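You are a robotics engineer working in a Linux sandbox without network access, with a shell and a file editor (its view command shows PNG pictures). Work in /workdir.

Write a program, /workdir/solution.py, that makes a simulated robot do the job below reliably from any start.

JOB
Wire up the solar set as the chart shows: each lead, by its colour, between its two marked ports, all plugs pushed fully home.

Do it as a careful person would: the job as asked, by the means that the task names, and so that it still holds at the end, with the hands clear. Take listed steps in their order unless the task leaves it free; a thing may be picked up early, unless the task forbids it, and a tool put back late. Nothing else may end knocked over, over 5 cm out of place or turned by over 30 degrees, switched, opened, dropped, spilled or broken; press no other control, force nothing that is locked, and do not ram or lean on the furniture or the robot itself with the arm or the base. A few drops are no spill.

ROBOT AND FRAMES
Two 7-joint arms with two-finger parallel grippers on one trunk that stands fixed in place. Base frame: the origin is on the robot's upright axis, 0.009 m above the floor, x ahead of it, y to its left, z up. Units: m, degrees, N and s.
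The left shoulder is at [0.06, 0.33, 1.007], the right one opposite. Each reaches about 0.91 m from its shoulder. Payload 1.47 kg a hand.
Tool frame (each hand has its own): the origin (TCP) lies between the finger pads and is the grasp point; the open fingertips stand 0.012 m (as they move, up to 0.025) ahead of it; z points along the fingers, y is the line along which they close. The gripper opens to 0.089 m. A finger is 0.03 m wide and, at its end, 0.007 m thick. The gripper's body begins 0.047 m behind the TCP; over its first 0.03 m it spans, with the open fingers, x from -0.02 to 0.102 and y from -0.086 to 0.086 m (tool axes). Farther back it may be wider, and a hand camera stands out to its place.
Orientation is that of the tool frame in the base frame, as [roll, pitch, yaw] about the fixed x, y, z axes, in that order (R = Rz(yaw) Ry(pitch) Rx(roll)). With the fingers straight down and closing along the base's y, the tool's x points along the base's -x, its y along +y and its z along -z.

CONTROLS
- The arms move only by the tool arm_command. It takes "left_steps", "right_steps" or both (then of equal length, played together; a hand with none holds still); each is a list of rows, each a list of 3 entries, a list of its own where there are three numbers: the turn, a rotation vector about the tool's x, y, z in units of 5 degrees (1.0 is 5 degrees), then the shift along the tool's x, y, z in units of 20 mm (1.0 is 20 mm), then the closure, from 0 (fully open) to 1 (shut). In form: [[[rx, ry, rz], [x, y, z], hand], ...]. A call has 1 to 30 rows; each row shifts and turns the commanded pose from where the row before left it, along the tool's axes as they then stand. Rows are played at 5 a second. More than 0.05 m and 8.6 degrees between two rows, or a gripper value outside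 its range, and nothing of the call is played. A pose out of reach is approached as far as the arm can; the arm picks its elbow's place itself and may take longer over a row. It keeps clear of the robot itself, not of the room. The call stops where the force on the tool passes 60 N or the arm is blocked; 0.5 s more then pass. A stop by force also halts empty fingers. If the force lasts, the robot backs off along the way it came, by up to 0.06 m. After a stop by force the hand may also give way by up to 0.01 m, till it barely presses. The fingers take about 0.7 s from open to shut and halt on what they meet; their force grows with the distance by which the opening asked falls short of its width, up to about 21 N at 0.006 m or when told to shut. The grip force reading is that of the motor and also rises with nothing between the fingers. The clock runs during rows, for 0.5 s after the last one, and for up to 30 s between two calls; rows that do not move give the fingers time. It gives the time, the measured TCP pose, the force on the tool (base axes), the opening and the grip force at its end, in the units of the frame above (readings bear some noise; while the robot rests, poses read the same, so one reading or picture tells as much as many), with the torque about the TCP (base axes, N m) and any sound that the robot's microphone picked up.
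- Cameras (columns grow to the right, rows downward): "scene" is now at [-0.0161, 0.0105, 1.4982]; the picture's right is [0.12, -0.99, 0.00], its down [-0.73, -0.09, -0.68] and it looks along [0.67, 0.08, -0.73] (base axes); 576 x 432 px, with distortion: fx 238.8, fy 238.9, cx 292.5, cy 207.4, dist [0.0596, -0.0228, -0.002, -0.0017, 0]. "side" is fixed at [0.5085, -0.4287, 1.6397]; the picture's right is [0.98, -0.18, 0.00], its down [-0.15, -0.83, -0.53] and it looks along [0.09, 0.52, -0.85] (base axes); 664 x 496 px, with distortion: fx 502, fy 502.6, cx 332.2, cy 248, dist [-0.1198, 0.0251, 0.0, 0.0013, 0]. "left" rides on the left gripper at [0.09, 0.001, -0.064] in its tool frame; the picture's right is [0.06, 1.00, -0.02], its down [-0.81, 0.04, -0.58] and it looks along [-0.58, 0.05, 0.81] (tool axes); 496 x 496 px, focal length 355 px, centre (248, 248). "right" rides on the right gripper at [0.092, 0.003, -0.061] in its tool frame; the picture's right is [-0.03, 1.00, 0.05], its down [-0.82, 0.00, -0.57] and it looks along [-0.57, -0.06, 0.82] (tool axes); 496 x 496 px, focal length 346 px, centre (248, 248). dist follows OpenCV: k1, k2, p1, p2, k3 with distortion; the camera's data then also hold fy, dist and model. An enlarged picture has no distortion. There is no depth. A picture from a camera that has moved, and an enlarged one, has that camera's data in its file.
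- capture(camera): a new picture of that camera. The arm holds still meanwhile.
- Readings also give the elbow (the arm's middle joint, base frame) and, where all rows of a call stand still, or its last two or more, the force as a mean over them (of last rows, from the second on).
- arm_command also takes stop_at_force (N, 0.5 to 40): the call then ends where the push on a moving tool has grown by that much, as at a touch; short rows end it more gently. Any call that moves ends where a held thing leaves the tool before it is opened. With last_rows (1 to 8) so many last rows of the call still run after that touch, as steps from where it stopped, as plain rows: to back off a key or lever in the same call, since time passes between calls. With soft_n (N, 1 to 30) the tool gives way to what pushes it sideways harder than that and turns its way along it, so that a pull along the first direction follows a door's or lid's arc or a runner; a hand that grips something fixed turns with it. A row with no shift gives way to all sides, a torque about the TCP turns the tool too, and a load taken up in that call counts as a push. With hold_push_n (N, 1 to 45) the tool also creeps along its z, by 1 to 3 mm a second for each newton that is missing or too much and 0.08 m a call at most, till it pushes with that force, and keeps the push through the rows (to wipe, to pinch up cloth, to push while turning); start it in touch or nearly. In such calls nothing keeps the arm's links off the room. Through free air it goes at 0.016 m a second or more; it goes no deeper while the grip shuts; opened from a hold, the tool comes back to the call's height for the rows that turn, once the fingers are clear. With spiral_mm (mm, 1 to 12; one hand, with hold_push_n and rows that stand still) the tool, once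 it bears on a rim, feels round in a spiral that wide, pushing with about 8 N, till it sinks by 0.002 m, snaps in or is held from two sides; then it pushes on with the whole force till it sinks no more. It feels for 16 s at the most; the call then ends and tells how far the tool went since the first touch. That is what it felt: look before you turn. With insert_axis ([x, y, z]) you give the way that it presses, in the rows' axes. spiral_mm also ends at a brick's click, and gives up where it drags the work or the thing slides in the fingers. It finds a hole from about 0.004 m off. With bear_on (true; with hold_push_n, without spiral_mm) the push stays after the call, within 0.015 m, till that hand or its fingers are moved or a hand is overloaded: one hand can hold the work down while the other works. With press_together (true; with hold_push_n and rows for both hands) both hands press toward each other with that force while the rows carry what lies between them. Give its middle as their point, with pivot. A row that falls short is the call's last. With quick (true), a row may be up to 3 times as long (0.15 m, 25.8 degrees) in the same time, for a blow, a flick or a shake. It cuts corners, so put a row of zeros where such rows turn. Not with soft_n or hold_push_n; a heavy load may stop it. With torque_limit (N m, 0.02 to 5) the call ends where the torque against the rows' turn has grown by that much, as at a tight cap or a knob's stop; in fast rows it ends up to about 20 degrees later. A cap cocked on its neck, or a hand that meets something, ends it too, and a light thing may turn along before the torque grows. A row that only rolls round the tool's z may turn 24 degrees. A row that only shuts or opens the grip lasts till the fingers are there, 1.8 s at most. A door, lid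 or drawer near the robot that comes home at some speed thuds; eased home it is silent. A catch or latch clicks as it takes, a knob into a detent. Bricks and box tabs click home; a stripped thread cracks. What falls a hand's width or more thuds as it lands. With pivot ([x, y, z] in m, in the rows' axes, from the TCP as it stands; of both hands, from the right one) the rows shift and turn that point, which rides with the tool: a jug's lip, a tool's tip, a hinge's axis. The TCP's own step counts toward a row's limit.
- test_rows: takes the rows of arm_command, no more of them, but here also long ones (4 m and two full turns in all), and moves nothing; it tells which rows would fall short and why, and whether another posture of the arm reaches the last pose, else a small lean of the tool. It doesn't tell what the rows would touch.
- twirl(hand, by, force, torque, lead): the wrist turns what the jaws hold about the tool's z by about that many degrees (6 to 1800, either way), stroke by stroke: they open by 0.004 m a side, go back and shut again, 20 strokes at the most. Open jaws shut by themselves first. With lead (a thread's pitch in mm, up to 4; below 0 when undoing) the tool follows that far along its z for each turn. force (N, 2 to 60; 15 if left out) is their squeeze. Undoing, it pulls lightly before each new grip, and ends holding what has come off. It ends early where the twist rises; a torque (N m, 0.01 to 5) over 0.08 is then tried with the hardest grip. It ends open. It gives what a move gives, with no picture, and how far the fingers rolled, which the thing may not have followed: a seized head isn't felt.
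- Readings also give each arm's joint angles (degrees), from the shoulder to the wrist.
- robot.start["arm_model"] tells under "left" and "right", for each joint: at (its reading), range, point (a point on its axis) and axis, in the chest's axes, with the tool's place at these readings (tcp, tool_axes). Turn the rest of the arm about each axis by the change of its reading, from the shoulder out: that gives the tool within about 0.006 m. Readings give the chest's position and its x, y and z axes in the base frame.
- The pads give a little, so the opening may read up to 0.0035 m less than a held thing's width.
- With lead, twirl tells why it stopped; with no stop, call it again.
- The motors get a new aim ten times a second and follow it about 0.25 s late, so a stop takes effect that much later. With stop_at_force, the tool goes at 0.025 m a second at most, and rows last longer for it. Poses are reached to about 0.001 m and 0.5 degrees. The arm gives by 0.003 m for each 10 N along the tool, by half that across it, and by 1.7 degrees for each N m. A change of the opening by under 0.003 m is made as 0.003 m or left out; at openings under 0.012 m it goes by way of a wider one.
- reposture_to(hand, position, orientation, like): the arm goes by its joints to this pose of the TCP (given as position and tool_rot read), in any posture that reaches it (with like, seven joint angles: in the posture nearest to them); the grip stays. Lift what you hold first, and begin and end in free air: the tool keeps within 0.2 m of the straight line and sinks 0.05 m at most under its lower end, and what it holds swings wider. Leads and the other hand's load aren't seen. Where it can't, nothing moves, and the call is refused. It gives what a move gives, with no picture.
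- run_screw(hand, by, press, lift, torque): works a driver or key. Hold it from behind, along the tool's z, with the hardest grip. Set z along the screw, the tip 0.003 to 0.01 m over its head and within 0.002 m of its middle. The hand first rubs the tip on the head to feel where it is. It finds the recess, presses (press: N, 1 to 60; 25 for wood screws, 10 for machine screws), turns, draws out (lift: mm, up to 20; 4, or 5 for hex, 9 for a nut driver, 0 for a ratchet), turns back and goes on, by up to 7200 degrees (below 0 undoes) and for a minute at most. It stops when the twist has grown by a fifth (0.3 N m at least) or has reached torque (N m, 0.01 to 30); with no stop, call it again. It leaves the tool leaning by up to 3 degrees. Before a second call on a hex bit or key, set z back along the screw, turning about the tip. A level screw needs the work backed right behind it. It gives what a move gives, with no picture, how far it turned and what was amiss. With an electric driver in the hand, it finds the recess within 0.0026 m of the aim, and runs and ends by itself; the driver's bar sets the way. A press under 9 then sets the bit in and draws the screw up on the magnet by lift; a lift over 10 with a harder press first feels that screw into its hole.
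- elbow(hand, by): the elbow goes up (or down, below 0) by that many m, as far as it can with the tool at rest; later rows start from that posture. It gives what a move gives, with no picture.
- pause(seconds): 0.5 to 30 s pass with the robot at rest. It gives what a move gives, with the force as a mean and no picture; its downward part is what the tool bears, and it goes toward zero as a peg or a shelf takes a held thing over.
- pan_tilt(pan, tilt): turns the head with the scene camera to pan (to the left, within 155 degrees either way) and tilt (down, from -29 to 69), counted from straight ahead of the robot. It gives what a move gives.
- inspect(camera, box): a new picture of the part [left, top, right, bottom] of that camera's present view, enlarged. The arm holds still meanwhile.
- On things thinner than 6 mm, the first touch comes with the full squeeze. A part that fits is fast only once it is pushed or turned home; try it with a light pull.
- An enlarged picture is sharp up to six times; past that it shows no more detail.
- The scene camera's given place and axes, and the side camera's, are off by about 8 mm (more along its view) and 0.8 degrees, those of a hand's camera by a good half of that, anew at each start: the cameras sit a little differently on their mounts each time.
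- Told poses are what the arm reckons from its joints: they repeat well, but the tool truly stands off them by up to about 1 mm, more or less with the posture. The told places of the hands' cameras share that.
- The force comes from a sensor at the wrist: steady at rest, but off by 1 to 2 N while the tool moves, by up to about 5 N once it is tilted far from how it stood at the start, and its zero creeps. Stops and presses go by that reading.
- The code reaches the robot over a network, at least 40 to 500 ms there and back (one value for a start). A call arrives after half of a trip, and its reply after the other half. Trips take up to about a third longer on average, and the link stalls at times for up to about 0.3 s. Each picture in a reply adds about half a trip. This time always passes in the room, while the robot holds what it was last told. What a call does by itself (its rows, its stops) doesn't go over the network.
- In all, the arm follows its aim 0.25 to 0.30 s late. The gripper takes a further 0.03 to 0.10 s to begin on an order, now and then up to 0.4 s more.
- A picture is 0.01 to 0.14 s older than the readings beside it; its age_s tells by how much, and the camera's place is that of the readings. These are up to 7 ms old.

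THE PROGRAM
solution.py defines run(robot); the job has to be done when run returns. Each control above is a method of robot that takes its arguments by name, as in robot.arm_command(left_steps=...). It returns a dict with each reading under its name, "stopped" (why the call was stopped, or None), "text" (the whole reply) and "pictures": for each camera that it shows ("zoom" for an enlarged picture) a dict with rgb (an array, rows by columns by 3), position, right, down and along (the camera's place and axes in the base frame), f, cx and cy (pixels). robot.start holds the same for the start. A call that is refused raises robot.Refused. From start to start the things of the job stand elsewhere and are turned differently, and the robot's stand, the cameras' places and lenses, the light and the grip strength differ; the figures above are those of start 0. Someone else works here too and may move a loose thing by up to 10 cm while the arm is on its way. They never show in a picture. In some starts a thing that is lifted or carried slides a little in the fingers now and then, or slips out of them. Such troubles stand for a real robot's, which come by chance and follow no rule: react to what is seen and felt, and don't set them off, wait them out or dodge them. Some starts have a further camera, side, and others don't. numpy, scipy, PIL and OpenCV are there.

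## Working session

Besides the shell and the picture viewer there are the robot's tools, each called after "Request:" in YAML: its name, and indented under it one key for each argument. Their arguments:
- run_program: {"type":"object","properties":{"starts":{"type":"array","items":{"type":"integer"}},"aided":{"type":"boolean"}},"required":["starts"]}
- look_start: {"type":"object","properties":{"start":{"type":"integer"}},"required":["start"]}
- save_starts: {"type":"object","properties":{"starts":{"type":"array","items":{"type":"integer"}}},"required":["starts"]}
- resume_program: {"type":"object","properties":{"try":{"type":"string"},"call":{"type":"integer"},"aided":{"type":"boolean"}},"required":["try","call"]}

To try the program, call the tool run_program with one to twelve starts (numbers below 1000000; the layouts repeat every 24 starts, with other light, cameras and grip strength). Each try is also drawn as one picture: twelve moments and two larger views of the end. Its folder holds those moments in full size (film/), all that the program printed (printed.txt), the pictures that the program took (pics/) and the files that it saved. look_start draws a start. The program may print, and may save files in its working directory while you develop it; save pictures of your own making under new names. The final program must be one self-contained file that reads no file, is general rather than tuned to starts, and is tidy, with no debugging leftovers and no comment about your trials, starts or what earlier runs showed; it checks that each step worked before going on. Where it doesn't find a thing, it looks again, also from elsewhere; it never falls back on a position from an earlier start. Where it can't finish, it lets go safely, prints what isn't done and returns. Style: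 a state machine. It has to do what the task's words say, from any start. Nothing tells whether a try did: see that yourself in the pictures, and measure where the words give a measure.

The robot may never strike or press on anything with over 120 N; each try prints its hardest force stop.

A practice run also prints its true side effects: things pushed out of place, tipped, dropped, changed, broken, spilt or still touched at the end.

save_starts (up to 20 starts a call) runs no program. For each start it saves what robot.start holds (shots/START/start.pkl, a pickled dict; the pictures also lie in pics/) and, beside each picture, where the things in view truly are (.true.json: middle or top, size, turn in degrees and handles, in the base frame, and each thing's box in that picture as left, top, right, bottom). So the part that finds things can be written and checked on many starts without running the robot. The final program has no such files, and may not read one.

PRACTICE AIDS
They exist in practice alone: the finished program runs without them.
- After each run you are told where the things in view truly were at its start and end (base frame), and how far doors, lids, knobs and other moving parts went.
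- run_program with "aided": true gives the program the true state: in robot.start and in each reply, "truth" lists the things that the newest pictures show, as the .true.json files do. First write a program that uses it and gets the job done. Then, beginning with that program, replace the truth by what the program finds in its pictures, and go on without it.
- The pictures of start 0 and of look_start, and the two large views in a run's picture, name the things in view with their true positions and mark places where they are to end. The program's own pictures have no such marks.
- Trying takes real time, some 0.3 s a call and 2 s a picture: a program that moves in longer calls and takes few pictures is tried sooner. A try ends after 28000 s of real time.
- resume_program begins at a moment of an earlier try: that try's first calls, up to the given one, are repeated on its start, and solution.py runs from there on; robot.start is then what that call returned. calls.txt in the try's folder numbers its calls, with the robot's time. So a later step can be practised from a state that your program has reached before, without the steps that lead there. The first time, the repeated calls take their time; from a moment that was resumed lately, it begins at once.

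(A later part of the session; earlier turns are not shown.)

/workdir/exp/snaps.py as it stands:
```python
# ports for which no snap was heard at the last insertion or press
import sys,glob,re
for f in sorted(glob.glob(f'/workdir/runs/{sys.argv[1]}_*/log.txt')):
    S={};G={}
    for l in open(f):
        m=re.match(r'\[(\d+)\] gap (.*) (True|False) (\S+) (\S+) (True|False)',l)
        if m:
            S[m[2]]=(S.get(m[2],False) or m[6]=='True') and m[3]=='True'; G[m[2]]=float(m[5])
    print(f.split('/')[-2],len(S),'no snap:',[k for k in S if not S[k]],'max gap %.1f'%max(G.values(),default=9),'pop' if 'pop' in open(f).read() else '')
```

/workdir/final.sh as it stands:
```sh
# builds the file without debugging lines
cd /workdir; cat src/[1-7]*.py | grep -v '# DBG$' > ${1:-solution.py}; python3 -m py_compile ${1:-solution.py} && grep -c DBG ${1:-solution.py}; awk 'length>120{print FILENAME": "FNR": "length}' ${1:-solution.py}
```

Request:
run_program:
  starts: [114,82,48,59,61,72,83,96,102,106,107,109]

```text
start 114: the program ran to its end; ended at 1241 s after 1035 calls; force stops 0; side effects: none; picture: runs/052_start114/film.png
truly, at the start (base frame, m): yellow lead middle [0.607, -0.201, 0.751]; yellow plug middle [0.715, -0.104, 0.753], turned -47.0 degrees; yellow plug middle [0.489, -0.284, 0.753], turned 118.0 degrees; red lead middle [0.626, -0.26, 0.751]; red plug middle [0.735, -0.2, 0.753], turned -20.0 degrees; red plug middle [0.497, -0.312, 0.753], turned 121.0 degrees; blue lead middle [0.462, -0.492, 0.75]; blue plug middle [0.659, -0.285, 0.753], turned -44.0 degrees; blue plug middle [0.263, -0.697, 0.753], turned 136.0 degrees; green lead middle [0.274, -0.493, 0.75]; green plug middle [0.405, -0.354, 0.753], turned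 -75.0 degrees; green plug middle [0.133, -0.629, 0.753], turned 114.0 degrees; black lead middle [0.4, -0.522, 0.75]; black plug middle [0.495, -0.41, 0.752], turned -29.0 degrees; black plug middle [0.286, -0.617, 0.752], turned 130.0 degrees
truly, at the end (base frame, m): yellow lead middle [0.654, -0.207, 0.779]; yellow plug middle [0.754, -0.208, 0.786], turned -133.0 degrees; yellow plug middle [0.656, -0.31, 0.786], turned -133.0 degrees; red lead middle [0.537, -0.328, 0.773]; red plug middle [0.617, -0.352, 0.786], turned -133.0 degrees; red plug middle [0.552, -0.422, 0.786], turned -133.0 degrees; blue lead middle [0.304, -0.537, 0.763]; blue plug middle [0.518, -0.459, 0.786], turned -133.0 degrees; blue plug middle [0.236, -0.757, 0.786], turned -133.0 degrees; green lead middle [0.333, -0.532, 0.767]; green plug middle [0.483, -0.495, 0.786], turned -133.0 degrees; green plug middle [0.311, -0.677, 0.786], turned -133.0 degrees; black lead middle [0.353, -0.517, 0.779]; black plug middle [0.449, -0.531, 0.786], turned -134.0 degrees; black plug middle [0.379, -0.604, 0.786], turned -133.0 degrees

start 82: the program ran to its end; ended at 1431 s after 1228 calls; force stops 0; side effects: none; picture: runs/052_start82/film.png
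truly, at the start (base frame, m): yellow lead middle [0.575, 0.143, 0.75]; yellow plug middle [0.567, 0.287, 0.752], turned 4.0 degrees; yellow plug middle [0.584, -0.002, 0.752], turned -177.0 degrees; red lead middle [0.677, 0.119, 0.75]; red plug middle [0.701, 0.253, 0.752], turned -20.0 degrees; red plug middle [0.678, -0.02, 0.752], turned 179.0 degrees; blue lead middle [0.585, -0.081, 0.749]; blue plug middle [0.624, 0.201, 0.752], turned -8.0 degrees; blue plug middle [0.542, -0.363, 0.752], turned 172.0 degrees; green lead middle [0.617, -0.305, 0.749]; green plug middle [0.692, -0.124, 0.752], turned -32.0 degrees; green plug middle [0.561, -0.49, 0.752], turned 177.0 degrees; black lead middle [0.609, -0.32, 0.751]; black plug middle [0.585, -0.175, 0.751], turned 2.0 degrees; black plug middle [0.631, -0.454, 0.751], turned 152.0 degrees
truly, at the end (base frame, m): yellow lead middle [0.642, 0.225, 0.776]; yellow plug middle [0.719, 0.289, 0.784], turned -94.0 degrees; yellow plug middle [0.707, 0.147, 0.784], turned -94.0 degrees; red lead middle [0.626, 0.057, 0.776]; red plug middle [0.703, 0.092, 0.784], turned -94.0 degrees; red plug middle [0.698, -0.008, 0.784], turned -94.0 degrees; blue lead middle [0.578, -0.253, 0.761]; blue plug middle [0.695, -0.056, 0.784], turned -93.0 degrees; blue plug middle [0.665, -0.464, 0.784], turned -94.0 degrees; green lead middle [0.6, -0.23, 0.769]; green plug middle [0.692, -0.105, 0.784], turned -93.0 degrees; green plug middle [0.673, -0.354, 0.784], turned -94.0 degrees; black lead middle [0.609, -0.212, 0.768]; black plug middle [0.688, -0.153, 0.784], turned -94.0 degrees; black plug middle [0.677, -0.254, 0.784], turned -94.0 degrees

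start 48: the program ran to its end; ended at 1105 s after 943 calls; force stops 0; side effects: none; picture: runs/052_start48/film.png
truly, at the start (base frame, m): yellow lead middle [0.524, 0.369, 0.734]; yellow plug middle [0.498, 0.51, 0.737], turned 10.0 degrees; yellow plug middle [0.542, 0.23, 0.737], turned -158.0 degrees; red lead middle [0.586, 0.329, 0.734]; red plug middle [0.568, 0.465, 0.737], turned -17.0 degrees; red plug middle [0.631, 0.2, 0.737], turned -138.0 degrees; blue lead middle [0.551, 0.073, 0.734]; blue plug middle [0.498, 0.351, 0.737], turned 9.0 degrees; blue plug middle [0.565, -0.209, 0.737], turned -176.0 degrees; green lead middle [0.614, -0.033, 0.734]; green plug middle [0.635, 0.163, 0.737], turned -2.0 degrees; green plug middle [0.651, -0.214, 0.737], turned -143.0 degrees; black lead middle [0.671, -0.094, 0.734]; black plug middle [0.68, 0.044, 0.736], turned -22.0 degrees; black plug middle [0.678, -0.234, 0.736], turned -169.0 degrees
truly, at the end (base frame, m): yellow lead middle [0.565, 0.417, 0.759]; yellow plug middle [0.629, 0.488, 0.769], turned -83.0 degrees; yellow plug middle [0.644, 0.348, 0.77], turned -85.0 degrees; red lead middle [0.584, 0.243, 0.755]; red plug middle [0.652, 0.291, 0.769], turned -83.0 degrees; red plug middle [0.665, 0.195, 0.769], turned -82.0 degrees; blue lead middle [0.594, -0.069, 0.745]; blue plug middle [0.671, 0.146, 0.769], turned -83.0 degrees; blue plug middle [0.72, -0.261, 0.769], turned -83.0 degrees; green lead middle [0.609, -0.04, 0.75]; green plug middle [0.677, 0.096, 0.769], turned -83.0 degrees; green plug middle [0.707, -0.152, 0.769], turned -83.0 degrees; black lead middle [0.615, -0.028, 0.76]; black plug middle [0.683, 0.047, 0.769], turned -84.0 degrees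; black plug middle [0.69, -0.053, 0.771], turned -83.0 degrees

start 59: the program ran to its end; ended at 1298 s after 1091 calls; force stops 0; side effects: none; picture: runs/052_start59/film.png
truly, at the start (base frame, m): yellow lead middle [0.613, 0.401, 0.746]; yellow plug middle [0.58, 0.537, 0.748], turned 33.0 degrees; yellow plug middle [0.619, 0.256, 0.748], turned -175.0 degrees; red lead middle [0.628, 0.27, 0.748]; red plug middle [0.577, 0.402, 0.749], turned 6.0 degrees; red plug middle [0.691, 0.144, 0.748], turned -143.0 degrees; blue lead middle [0.678, 0.152, 0.745]; blue plug middle [0.639, 0.432, 0.748], turned 8.0 degrees; blue plug middle [0.694, -0.128, 0.748], turned -167.0 degrees; green lead middle [0.601, -0.104, 0.745]; green plug middle [0.546, 0.087, 0.748], turned 29.0 degrees; green plug middle [0.625, -0.3, 0.748], turned 169.0 degrees; black lead middle [0.643, -0.12, 0.745]; black plug middle [0.644, 0.024, 0.747], turned -13.0 degrees; black plug middle [0.695, -0.249, 0.747], turned -163.0 degrees
truly, at the end (base frame, m): yellow lead middle [0.626, 0.404, 0.771]; yellow plug middle [0.696, 0.48, 0.781], turned -88.0 degrees; yellow plug middle [0.7, 0.34, 0.781], turned -88.0 degrees; red lead middle [0.658, 0.277, 0.779]; red plug middle [0.701, 0.282, 0.781], turned -91.0 degrees; red plug middle [0.705, 0.187, 0.781], turned -92.0 degrees; blue lead middle [0.61, -0.067, 0.757]; blue plug middle [0.707, 0.136, 0.781], turned -88.0 degrees; blue plug middle [0.719, -0.274, 0.781], turned -88.0 degrees; green lead middle [0.628, -0.045, 0.761]; green plug middle [0.708, 0.085, 0.781], turned -88.0 degrees; green plug middle [0.715, -0.164, 0.781], turned -89.0 degrees; black lead middle [0.633, -0.028, 0.77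]; black plug middle [0.71, 0.035, 0.781], turned -88.0 degrees; black plug middle [0.71, -0.065, 0.781], turned -88.0 degrees

start 61: the program ran to its end; ended at 1416 s after 1089 calls; force stops 0; side effects: none; picture: runs/052_start61/film.png
truly, at the start (base frame, m): yellow lead middle [0.658, 0.239, 0.734]; yellow plug middle [0.737, 0.348, 0.737], turned -61.0 degrees; yellow plug middle [0.635, 0.104, 0.736], turned -176.0 degrees; red lead middle [0.68, 0.134, 0.734]; red plug middle [0.718, 0.268, 0.736], turned -30.0 degrees; red plug middle [0.7, -0.006, 0.736], turned -158.0 degrees; blue lead middle [0.588, -0.077, 0.735]; blue plug middle [0.59, 0.202, 0.736], turned -4.0 degrees; blue plug middle [0.527, -0.345, 0.736], turned 156.0 degrees; green lead middle [0.588, -0.171, 0.734]; green plug middle [0.627, 0.019, 0.737], turned -37.0 degrees; green plug middle [0.58, -0.363, 0.736], turned 171.0 degrees; black lead middle [0.639, -0.251, 0.733]; black plug middle [0.692, -0.115, 0.735], turned -22.0 degrees; black plug middle [0.621, -0.39, 0.735], turned -174.0 degrees
truly, at the end (base frame, m): yellow lead middle [0.669, 0.288, 0.756]; yellow plug middle [0.748, 0.357, 0.768], turned -97.0 degrees; yellow plug middle [0.729, 0.216, 0.768], turned -97.0 degrees; red lead middle [0.642, 0.126, 0.759]; red plug middle [0.722, 0.161, 0.768], turned -97.0 degrees; red plug middle [0.713, 0.062, 0.768], turned -97.0 degrees; blue lead middle [0.581, -0.176, 0.745]; blue plug middle [0.707, 0.014, 0.768], turned -96.0 degrees; blue plug middle [0.657, -0.392, 0.768], turned -97.0 degrees; green lead middle [0.605, -0.158, 0.749]; green plug middle [0.701, -0.035, 0.768], turned -96.0 degrees; green plug middle [0.671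, -0.283, 0.768], turned -97.0 degrees; black lead middle [0.61, -0.131, 0.758]; black plug middle [0.696, -0.083, 0.768], turned -97.0 degrees; black plug middle [0.68, -0.184, 0.768], turned -96.0 degrees

start 72: the program ran to its end; ended at 1182 s after 942 calls; force stops 0; side effects: none; picture: runs/052_start72/film.png
truly, at the start (base frame, m): yellow lead middle [0.524, 0.368, 0.734]; yellow plug middle [0.5, 0.51, 0.737], turned 11.0 degrees; yellow plug middle [0.54, 0.228, 0.737], turned -157.0 degrees; red lead middle [0.587, 0.328, 0.734]; red plug middle [0.568, 0.465, 0.737], turned -15.0 degrees; red plug middle [0.632, 0.2, 0.737], turned -137.0 degrees; blue lead middle [0.551, 0.073, 0.734]; blue plug middle [0.498, 0.351, 0.737], turned 9.0 degrees; blue plug middle [0.565, -0.209, 0.737], turned -177.0 degrees; green lead middle [0.613, -0.033, 0.734]; green plug middle [0.635, 0.162, 0.737], turned -3.0 degrees; green plug middle [0.651, -0.214, 0.737], turned -142.0 degrees; black lead middle [0.672, -0.09, 0.734]; black plug middle [0.68, 0.049, 0.736], turned -21.0 degrees; black plug middle [0.68, -0.231, 0.736], turned -170.0 degrees
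truly, at the end (base frame, m): yellow lead middle [0.568, 0.421, 0.761]; yellow plug middle [0.629, 0.488, 0.769], turned -83.0 degrees; yellow plug middle [0.645, 0.348, 0.77], turned -83.0 degrees; red lead middle [0.583, 0.243, 0.756]; red plug middle [0.652, 0.291, 0.769], turned -83.0 degrees; red plug middle [0.665, 0.195, 0.769], turned -82.0 degrees; blue lead middle [0.594, -0.069, 0.746]; blue plug middle [0.671, 0.146, 0.769], turned -83.0 degrees; blue plug middle [0.72, -0.261, 0.769], turned -84.0 degrees; green lead middle [0.609, -0.04, 0.751]; green plug middle [0.677, 0.096, 0.769], turned -83.0 degrees; green plug middle [0.707, -0.152, 0.769], turned -83.0 degrees; black lead middle [0.615, -0.028, 0.762]; black plug middle [0.683, 0.047, 0.769], turned -83.0 degrees; black plug middle [0.69, -0.053, 0.772], turned -82.0 degrees

start 83: the program ran to its end; ended at 1214 s after 981 calls; force stops 0; side effects: none; picture: runs/052_start83/film.png
truly, at the start (base frame, m): yellow lead middle [0.616, 0.4, 0.746]; yellow plug middle [0.578, 0.531, 0.748], turned 43.0 degrees; yellow plug middle [0.619, 0.256, 0.748], turned -174.0 degrees; red lead middle [0.628, 0.268, 0.748]; red plug middle [0.578, 0.401, 0.749], turned 5.0 degrees; red plug middle [0.692, 0.145, 0.748], turned -140.0 degrees; blue lead middle [0.675, 0.14, 0.745]; blue plug middle [0.648, 0.408, 0.748], turned -18.0 degrees; blue plug middle [0.693, -0.134, 0.748], turned -168.0 degrees; green lead middle [0.612, -0.109, 0.745]; green plug middle [0.548, 0.067, 0.748], turned 51.0 degrees; green plug middle [0.623, -0.303, 0.748], turned 168.0 degrees; black lead middle [0.641, -0.118, 0.745]; black plug middle [0.645, 0.024, 0.747], turned -15.0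 degrees; black plug middle [0.695, -0.245, 0.747], turned -162.0 degrees
truly, at the end (base frame, m): yellow lead middle [0.625, 0.41, 0.773]; yellow plug middle [0.696, 0.481, 0.781], turned -88.0 degrees; yellow plug middle [0.7, 0.34, 0.781], turned -88.0 degrees; red lead middle [0.65, 0.2, 0.772]; red plug middle [0.701, 0.281, 0.781], turned -88.0 degrees; red plug middle [0.705, 0.186, 0.781], turned -88.0 degrees; blue lead middle [0.623, -0.062, 0.757]; blue plug middle [0.707, 0.136, 0.781], turned -88.0 degrees; blue plug middle [0.719, -0.274, 0.781], turned -88.0 degrees; green lead middle [0.627, -0.045, 0.763]; green plug middle [0.708, 0.086, 0.781], turned -88.0 degrees; green plug middle [0.715, -0.164, 0.781], turned -88.0 degrees; black lead middle [0.635, -0.028, 0.765]; black plug middle [0.71, 0.035, 0.781], turned -88.0 degrees; black plug middle [0.71, -0.064, 0.781], turned -88.0 degrees

start 96: the program ran to its end; ended at 1156 s after 980 calls; force stops 0; side effects: none; picture: runs/052_start96/film.png
truly, at the start (base frame, m): yellow lead middle [0.524, 0.366, 0.734]; yellow plug middle [0.501, 0.508, 0.737], turned 9.0 degrees; yellow plug middle [0.541, 0.226, 0.737], turned -157.0 degrees; red lead middle [0.587, 0.327, 0.734]; red plug middle [0.569, 0.463, 0.737], turned -17.0 degrees; red plug middle [0.633, 0.199, 0.737], turned -137.0 degrees; blue lead middle [0.551, 0.073, 0.734]; blue plug middle [0.498, 0.351, 0.737], turned 9.0 degrees; blue plug middle [0.565, -0.209, 0.737], turned -177.0 degrees; green lead middle [0.614, -0.034, 0.734]; green plug middle [0.636, 0.162, 0.737], turned -3.0 degrees; green plug middle [0.651, -0.216, 0.737], turned -144.0 degrees; black lead middle [0.672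, -0.091, 0.734]; black plug middle [0.68, 0.048, 0.736], turned -21.0 degrees; black plug middle [0.68, -0.231, 0.736], turned -169.0 degrees
truly, at the end (base frame, m): yellow lead middle [0.565, 0.416, 0.759]; yellow plug middle [0.629, 0.488, 0.769], turned -83.0 degrees; yellow plug middle [0.645, 0.348, 0.77], turned -83.0 degrees; red lead middle [0.584, 0.243, 0.756]; red plug middle [0.652, 0.291, 0.769], turned -83.0 degrees; red plug middle [0.665, 0.195, 0.769], turned -83.0 degrees; blue lead middle [0.594, -0.07, 0.746]; blue plug middle [0.671, 0.146, 0.769], turned -83.0 degrees; blue plug middle [0.72, -0.261, 0.769], turned -83.0 degrees; green lead middle [0.609, -0.039, 0.751]; green plug middle [0.677, 0.096, 0.77], turned -83.0 degrees; green plug middle [0.707, -0.152, 0.769], turned -84.0 degrees; black lead middle [0.616, -0.029, 0.76]; black plug middle [0.683, 0.047, 0.769], turned -83.0 degrees; black plug middle [0.69, -0.054, 0.771], turned -82.0 degrees

start 102: the program ran to its end; ended at 1337 s after 1136 calls; force stops 0; side effects: none; picture: runs/052_start102/film.png
truly, at the start (base frame, m): yellow lead middle [0.66, 0.318, 0.745]; yellow plug middle [0.651, 0.463, 0.748], turned 2.0 degrees; yellow plug middle [0.665, 0.173, 0.748], turned 177.0 degrees; red lead middle [0.641, 0.177, 0.745]; red plug middle [0.627, 0.322, 0.748], turned 7.0 degrees; red plug middle [0.652, 0.032, 0.748], turned -177.0 degrees; blue lead middle [0.53, 0.027, 0.743]; blue plug middle [0.571, 0.308, 0.748], turned -10.0 degrees; blue plug middle [0.557, -0.24, 0.748], turned -138.0 degrees; green lead middle [0.605, -0.142, 0.745]; green plug middle [0.619, 0.058, 0.748], turned -11.0 degrees; green plug middle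 [0.581, -0.34, 0.748], turned 162.0 degrees; black lead middle [0.635, -0.244, 0.745]; black plug middle [0.647, -0.104, 0.746], turned -18.0 degrees; black plug middle [0.69, -0.377, 0.747], turned -155.0 degrees
truly, at the end (base frame, m): yellow lead middle [0.634, 0.308, 0.778]; yellow plug middle [0.691, 0.406, 0.78], turned -85.0 degrees; yellow plug middle [0.694, 0.266, 0.78], turned -85.0 degrees; red lead middle [0.621, 0.161, 0.772]; red plug middle [0.697, 0.208, 0.781], turned -88.0 degrees; red plug middle [0.701, 0.112, 0.781], turned -85.0 degrees; blue lead middle [0.674, -0.092, 0.779]; blue plug middle [0.702, 0.064, 0.781], turned -92.0 degrees; blue plug middle [0.714, -0.346, 0.781], turned -93.0 degrees; green lead middle [0.624, -0.119, 0.76]; green plug middle [0.704, 0.012, 0.78], turned -88.0 degrees; green plug middle [0.711, -0.237, 0.781], turned -89.0 degrees; black lead middle [0.624, -0.091, 0.776]; black plug middle [0.705, -0.038, 0.781], turned -88.0 degrees; black plug middle [0.702, -0.137, 0.784], turned -88.0 degrees

start 106: the program ran to its end; ended at 2080 s after 1472 calls; force stops 0; side effects: none; picture: runs/052_start106/film.png
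truly, at the start (base frame, m): yellow lead middle [0.575, 0.143, 0.75]; yellow plug middle [0.567, 0.287, 0.752], turned 4.0 degrees; yellow plug middle [0.584, -0.002, 0.752], turned -177.0 degrees; red lead middle [0.674, 0.119, 0.75]; red plug middle [0.7, 0.25, 0.752], turned -25.0 degrees; red plug middle [0.677, -0.019, 0.752], turned 179.0 degrees; blue lead middle [0.586, -0.081, 0.749]; blue plug middle [0.624, 0.201, 0.752], turned -8.0 degrees; blue plug middle [0.542, -0.363, 0.752], turned 172.0 degrees; green lead middle [0.616, -0.306, 0.749]; green plug middle [0.691, -0.126, 0.752], turned -32.0 degrees; green plug middle [0.563, -0.489, 0.752], turned -179.0 degrees; black lead middle [0.608, -0.327, 0.751]; black plug middle [0.588, -0.183, 0.751], turned -4.0 degrees; black plug middle [0.644, -0.46, 0.751], turned 163.0 degrees
truly, at the end (base frame, m): yellow lead middle [0.642, 0.226, 0.776]; yellow plug middle [0.719, 0.289, 0.784], turned -94.0 degrees; yellow plug middle [0.707, 0.148, 0.784], turned -95.0 degrees; red lead middle [0.626, 0.057, 0.776]; red plug middle [0.703, 0.092, 0.784], turned -95.0 degrees; red plug middle [0.698, -0.007, 0.785], turned -95.0 degrees; blue lead middle [0.578, -0.252, 0.761]; blue plug middle [0.695, -0.056, 0.784], turned -94.0 degrees; blue plug middle [0.665, -0.464, 0.784], turned -94.0 degrees; green lead middle [0.599, -0.23, 0.77]; green plug middle [0.692, -0.104, 0.784], turned -93.0 degrees; green plug middle [0.672, -0.354, 0.784], turned -95.0 degrees; black lead middle [0.606, -0.205, 0.768]; black plug middle [0.688, -0.153, 0.783], turned -93.0 degrees; black plug middle [0.677, -0.254, 0.784], turned -95.0 degrees

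start 107: the program ran to its end; ended at 1547 s after 1027 calls; force stops 0; side effects: none; picture: runs/052_start107/film.png
truly, at the start (base frame, m): yellow lead middle [0.615, 0.401, 0.746]; yellow plug middle [0.578, 0.533, 0.748], turned 40.0 degrees; yellow plug middle [0.619, 0.256, 0.748], turned -175.0 degrees; red lead middle [0.628, 0.269, 0.748]; red plug middle [0.578, 0.401, 0.749], turned 6.0 degrees; red plug middle [0.692, 0.144, 0.748], turned -142.0 degrees; blue lead middle [0.676, 0.148, 0.745]; blue plug middle [0.643, 0.426, 0.748], turned 0.0 degrees; blue plug middle [0.694, -0.13, 0.748], turned -165.0 degrees; green lead middle [0.602, -0.101, 0.745]; green plug middle [0.545, 0.088, 0.748], turned 32.0 degrees; green plug middle [0.624, -0.296, 0.748], turned 169.0 degrees; black lead middle [0.643, -0.12, 0.745]; black plug middle [0.645, 0.023, 0.747], turned -13.0 degrees; black plug middle [0.694, -0.249, 0.747], turned -164.0 degrees
truly, at the end (base frame, m): yellow lead middle [0.625, 0.41, 0.773]; yellow plug middle [0.696, 0.481, 0.781], turned -88.0 degrees; yellow plug middle [0.7, 0.34, 0.781], turned -88.0 degrees; red lead middle [0.652, 0.195, 0.777]; red plug middle [0.701, 0.281, 0.781], turned -85.0 degrees; red plug middle [0.705, 0.186, 0.781], turned -85.0 degrees; blue lead middle [0.62, -0.062, 0.759]; blue plug middle [0.707, 0.136, 0.781], turned -89.0 degrees; blue plug middle [0.719, -0.274, 0.781], turned -89.0 degrees; green lead middle [0.627, -0.045, 0.763]; green plug middle [0.708, 0.085, 0.781], turned -88.0 degrees; green plug middle [0.715, -0.164, 0.781], turned -89.0 degrees; black lead middle [0.635, -0.028, 0.764]; black plug middle [0.71, 0.035, 0.781], turned -88.0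 degrees; black plug middle [0.71, -0.064, 0.781], turned -88.0 degrees

start 109: the program ran to its end; ended at 1111 s after 969 calls; force stops 0; side effects: none; picture: runs/052_start109/film.png
truly, at the start (base frame, m): yellow lead middle [0.658, 0.238, 0.734]; yellow plug middle [0.737, 0.347, 0.737], turned -61.0 degrees; yellow plug middle [0.636, 0.104, 0.736], turned -175.0 degrees; red lead middle [0.68, 0.134, 0.734]; red plug middle [0.718, 0.268, 0.736], turned -29.0 degrees; red plug middle [0.7, -0.006, 0.736], turned -158.0 degrees; blue lead middle [0.588, -0.073, 0.735]; blue plug middle [0.589, 0.206, 0.736], turned -2.0 degrees; blue plug middle [0.529, -0.342, 0.736], turned 158.0 degrees; green lead middle [0.588, -0.17, 0.734]; green plug middle [0.628, 0.018, 0.737], turned -40.0 degrees; green plug middle [0.58, -0.362, 0.736], turned 170.0 degrees; black lead middle [0.642, -0.253, 0.733]; black plug middle [0.692, -0.115, 0.735], turned -21.0 degrees; black plug middle [0.623, -0.393, 0.735], turned -176.0 degrees
truly, at the end (base frame, m): yellow lead middle [0.668, 0.29, 0.758]; yellow plug middle [0.748, 0.357, 0.768], turned -97.0 degrees; yellow plug middle [0.729, 0.216, 0.768], turned -97.0 degrees; red lead middle [0.642, 0.126, 0.758]; red plug middle [0.722, 0.161, 0.767], turned -97.0 degrees; red plug middle [0.713, 0.062, 0.768], turned -97.0 degrees; blue lead middle [0.581, -0.176, 0.745]; blue plug middle [0.707, 0.014, 0.768], turned -96.0 degrees; blue plug middle [0.657, -0.392, 0.768], turned -97.0 degrees; green lead middle [0.605, -0.157, 0.749]; green plug middle [0.701, -0.034, 0.768], turned -96.0 degrees; green plug middle [0.671, -0.283, 0.768], turned -97.0 degrees; black lead middle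 [0.609, -0.129, 0.759]; black plug middle [0.696, -0.082, 0.768], turned -96.0 degrees; black plug middle [0.68, -0.184, 0.768], turned -97.0 degrees
```

```bash
cd /workdir && python3 tale.py 052 2>&1 | tail -80
```

```text
102: 0Tfan2 1dsol.P 2drad.bla 3Tusb PRESS 4Trad 5Tlam 6Tlan 7Tfan 8Tsol 9Tout 10Tcha!down 11Tcha!down 12dcha.red!missed 13Tbat!along 14Tcha 15Tbat!room 16dbat.red 17Tbat rim3
106: 0dbat.P 1dlam.gre 2drad.bla 3Tbat rim2 ROCK 4Tout 5Tsol 6Tcha!room 7dcha.P 8Tcha!room 9dcha.red 10Tcha!width 11Tcha 12Trad!sit 13Tusb!room 14dusb.P^ 15Tusb 16Trad!room 17drad.gre 18Trad!room 19drad.gre 20Trad!width 21Trad!room 22Tlan 23Trad!room 24drad.bla 25Trad!width 26Trad!room 27drad.bla 28Trad 29Tlam 30Tfan2 31Tfan!room 32dfan.blu 33Tfan
107: 0dfan2.blu 1drad.bla 2Tbat 3Tcha 4Tusb!room {m} 5Tsol!room 6dsol.yel 7Tusb!room 8Tsol 9Tout 10Tusb!room 11dusb.P 12drad.bla 13Tusb 14dfan2.P 15Trad 16Tlam 17Tlan 18Tfan2 19Tfan
109: 0dcha.red 1dusb.bla 2Tcha ROCK 3Tout 4Tbat 5Tsol!room 6dsol.yel 7Tsol 8Trad PRESS 9Tusb 10Tlan 11Tlam 12Tfan2 13Tfan {m}
114: {msg} 0dusb.P 1dfan2.blu 2dbat.red 3dfan.blu 4Tusb 5Trad {m}!along {m} 6Trad 7dlam.gre 8Tlan PRESS 9Tlam 10Tfan ROCK 11Tfan2 12Tcha 13Tbat 14Tout 15Tsol
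48: 0dusb.bla 1Tcha 2Tusb PRESS 3dlam.P 4Trad 5Tlan 6Tlam 7Tbat 8Tout 9Tsol!room 10Tfan2 11Tsol 12Tfan
59: 0dfan2.blu 1Tbat 2dfan.P 3Tcha 4Tout 5Tsol!down 6Tsol!down 7Tusb 8Trad!room 9dsol.P!along 10drad.P 11Trad 12dfan2.P 13Tlan 14Tlam 15Tfan2!room 16dfan2.blu 17Tfan2 18Tfan 19Tsol
61: 0dcha.red 1dusb.bla 2Tout 3Tcha 4Tusb 5Tbat 6Tsol!room 7Trad!room 8dsol.yel 9Tsol!width 10Tsol 11Trad!room 12drad.bla 13Trad!room 14drad.bla 15Trad 16Tlam 17Tlan 18Tfan2 19Tfan PRESS
72: 0dusb.bla 1Tcha 2Tbat 3Tout 4Tsol!room 5dsol.yel 6Tsol 7Trad!room 8drad.P 9Trad 10Tusb 11Tlan 12Tlam 13Tfan2 14Tfan
82: 0drad.bla 1dbat.red 2dlam.gre 3dcha.red 4drad.P 5Tcha 6Tbat 7Tout 8Tsol 9Tusb!room 10Trad!sit 11dusb.blu 12Tusb PRESS 13Trad!width 14drad.bla 15dlam.P 16Trad PRESS 17Tlam 18Tlan 19Tfan2 20Tfan
83: 0dfan2.blu 1drad.P 2Tbat 3Tcha 4Trad 5Tusb!room 6dusb.P^ 7Tusb 8Tlam 9Tlan 10dfan2.P 11Tfan2 12Tfan 13Tsol 14Tout
96: 0drad.P 1Tcha 2Tbat 3Tout 4Tsol!room 5Tusb 6Trad rim PRESS 7Tlan 8Tlam 9Tfan2 10Tsol!room 11Tfan 12Tsol!room 13dsol.P^ 14Tsol
```

```bash
cd /workdir && python3 exp/snaps.py 052 2>&1 | tail -40; ls runs | tail -14
```

```text
052_start102 10 no snap: [] max gap 0.3 
052_start106 10 no snap: [] max gap 0.3 
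052_start107 10 no snap: [] max gap 0.3 
052_start109 10 no snap: [] max gap 0.3 
052_start114 10 no snap: [] max gap 0.2 
052_start48 10 no snap: [] max gap 0.4 
052_start59 10 no snap: [] max gap 0.3 
052_start61 10 no snap: [] max gap 0.4 
052_start72 10 no snap: [] max gap 0.3 
052_start82 10 no snap: [] max gap 0.5 
052_start83 10 no snap: [] max gap 0.3 
052_start96 10 no snap: [] max gap 0.3 
050_start82
051_start93
052_start102
052_start106
052_start107
052_start109
052_start114
052_start48
052_start59
052_start61
052_start72
052_start82
052_start83
052_start96
```

```bash
cd /workdir && ls runs/052_start102 && sh final.sh && python3 exp/unused.py solution.py && wc solution.py
```

```text
calls.txt
d001_survey.jpg
d002_near.jpg
d003_near.jpg
d004_survey.jpg
d005_near.jpg
d006_survey.jpg
d007_near.jpg
d008_survey.jpg
d009_near.jpg
d010_near.jpg
d011_near.jpg
d012_survey.jpg
d013_near.jpg
d014_near.jpg
d015_survey.jpg
d016_near.jpg
d017_near.jpg
d018_survey.jpg
d019_near.jpg
d020_near.jpg
d021_survey.jpg
d022_near.jpg
d023_near.jpg
d024_survey.jpg
d025_near.jpg
d026_near.jpg
d027_survey.jpg
d028_near.jpg
d029_near.jpg
d030_survey.jpg
d031_near.jpg
d032_survey.jpg
d033_near.jpg
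d034_survey.jpg
d035_near.jpg
d036_survey.jpg
d037_near.jpg
d038_survey.jpg
d039_near.jpg
d040_near.jpg
d041_survey.jpg
d042_near.jpg
d043_survey.jpg
d044_near.jpg
d045_survey.jpg
d046_near.jpg
d047_near.jpg
d048_survey.jpg
d049_near.jpg
d050_near.jpg
d051_near.jpg
d052_near.jpg
d053_near.jpg
d054_near.jpg
d055_near.jpg
d056_near.jpg
d057_near.jpg
d058_survey.jpg
film
film.png
give.txt
log.txt
pics
ports.pkl
printed.txt
snap_0140.pkl
snap_0212.pkl
snap_0257.pkl
snap_0297.pkl
snap_0402.pkl
snap_0470.pkl
snap_0543.pkl
snap_0614.pkl
snap_0685.pkl
snap_0758.pkl
snap_0821.pkl
snap_0857.pkl
snap_0886.pkl
snap_0920.pkl
snap_0982.pkl
snap_1055.pkl
snap_1077.pkl
snap_1121.pkl
snap_1223.pkl
snap_1329.pkl
solution.py
steps.txt
0
undefined []
  2430  15590 130185 solution.py
```

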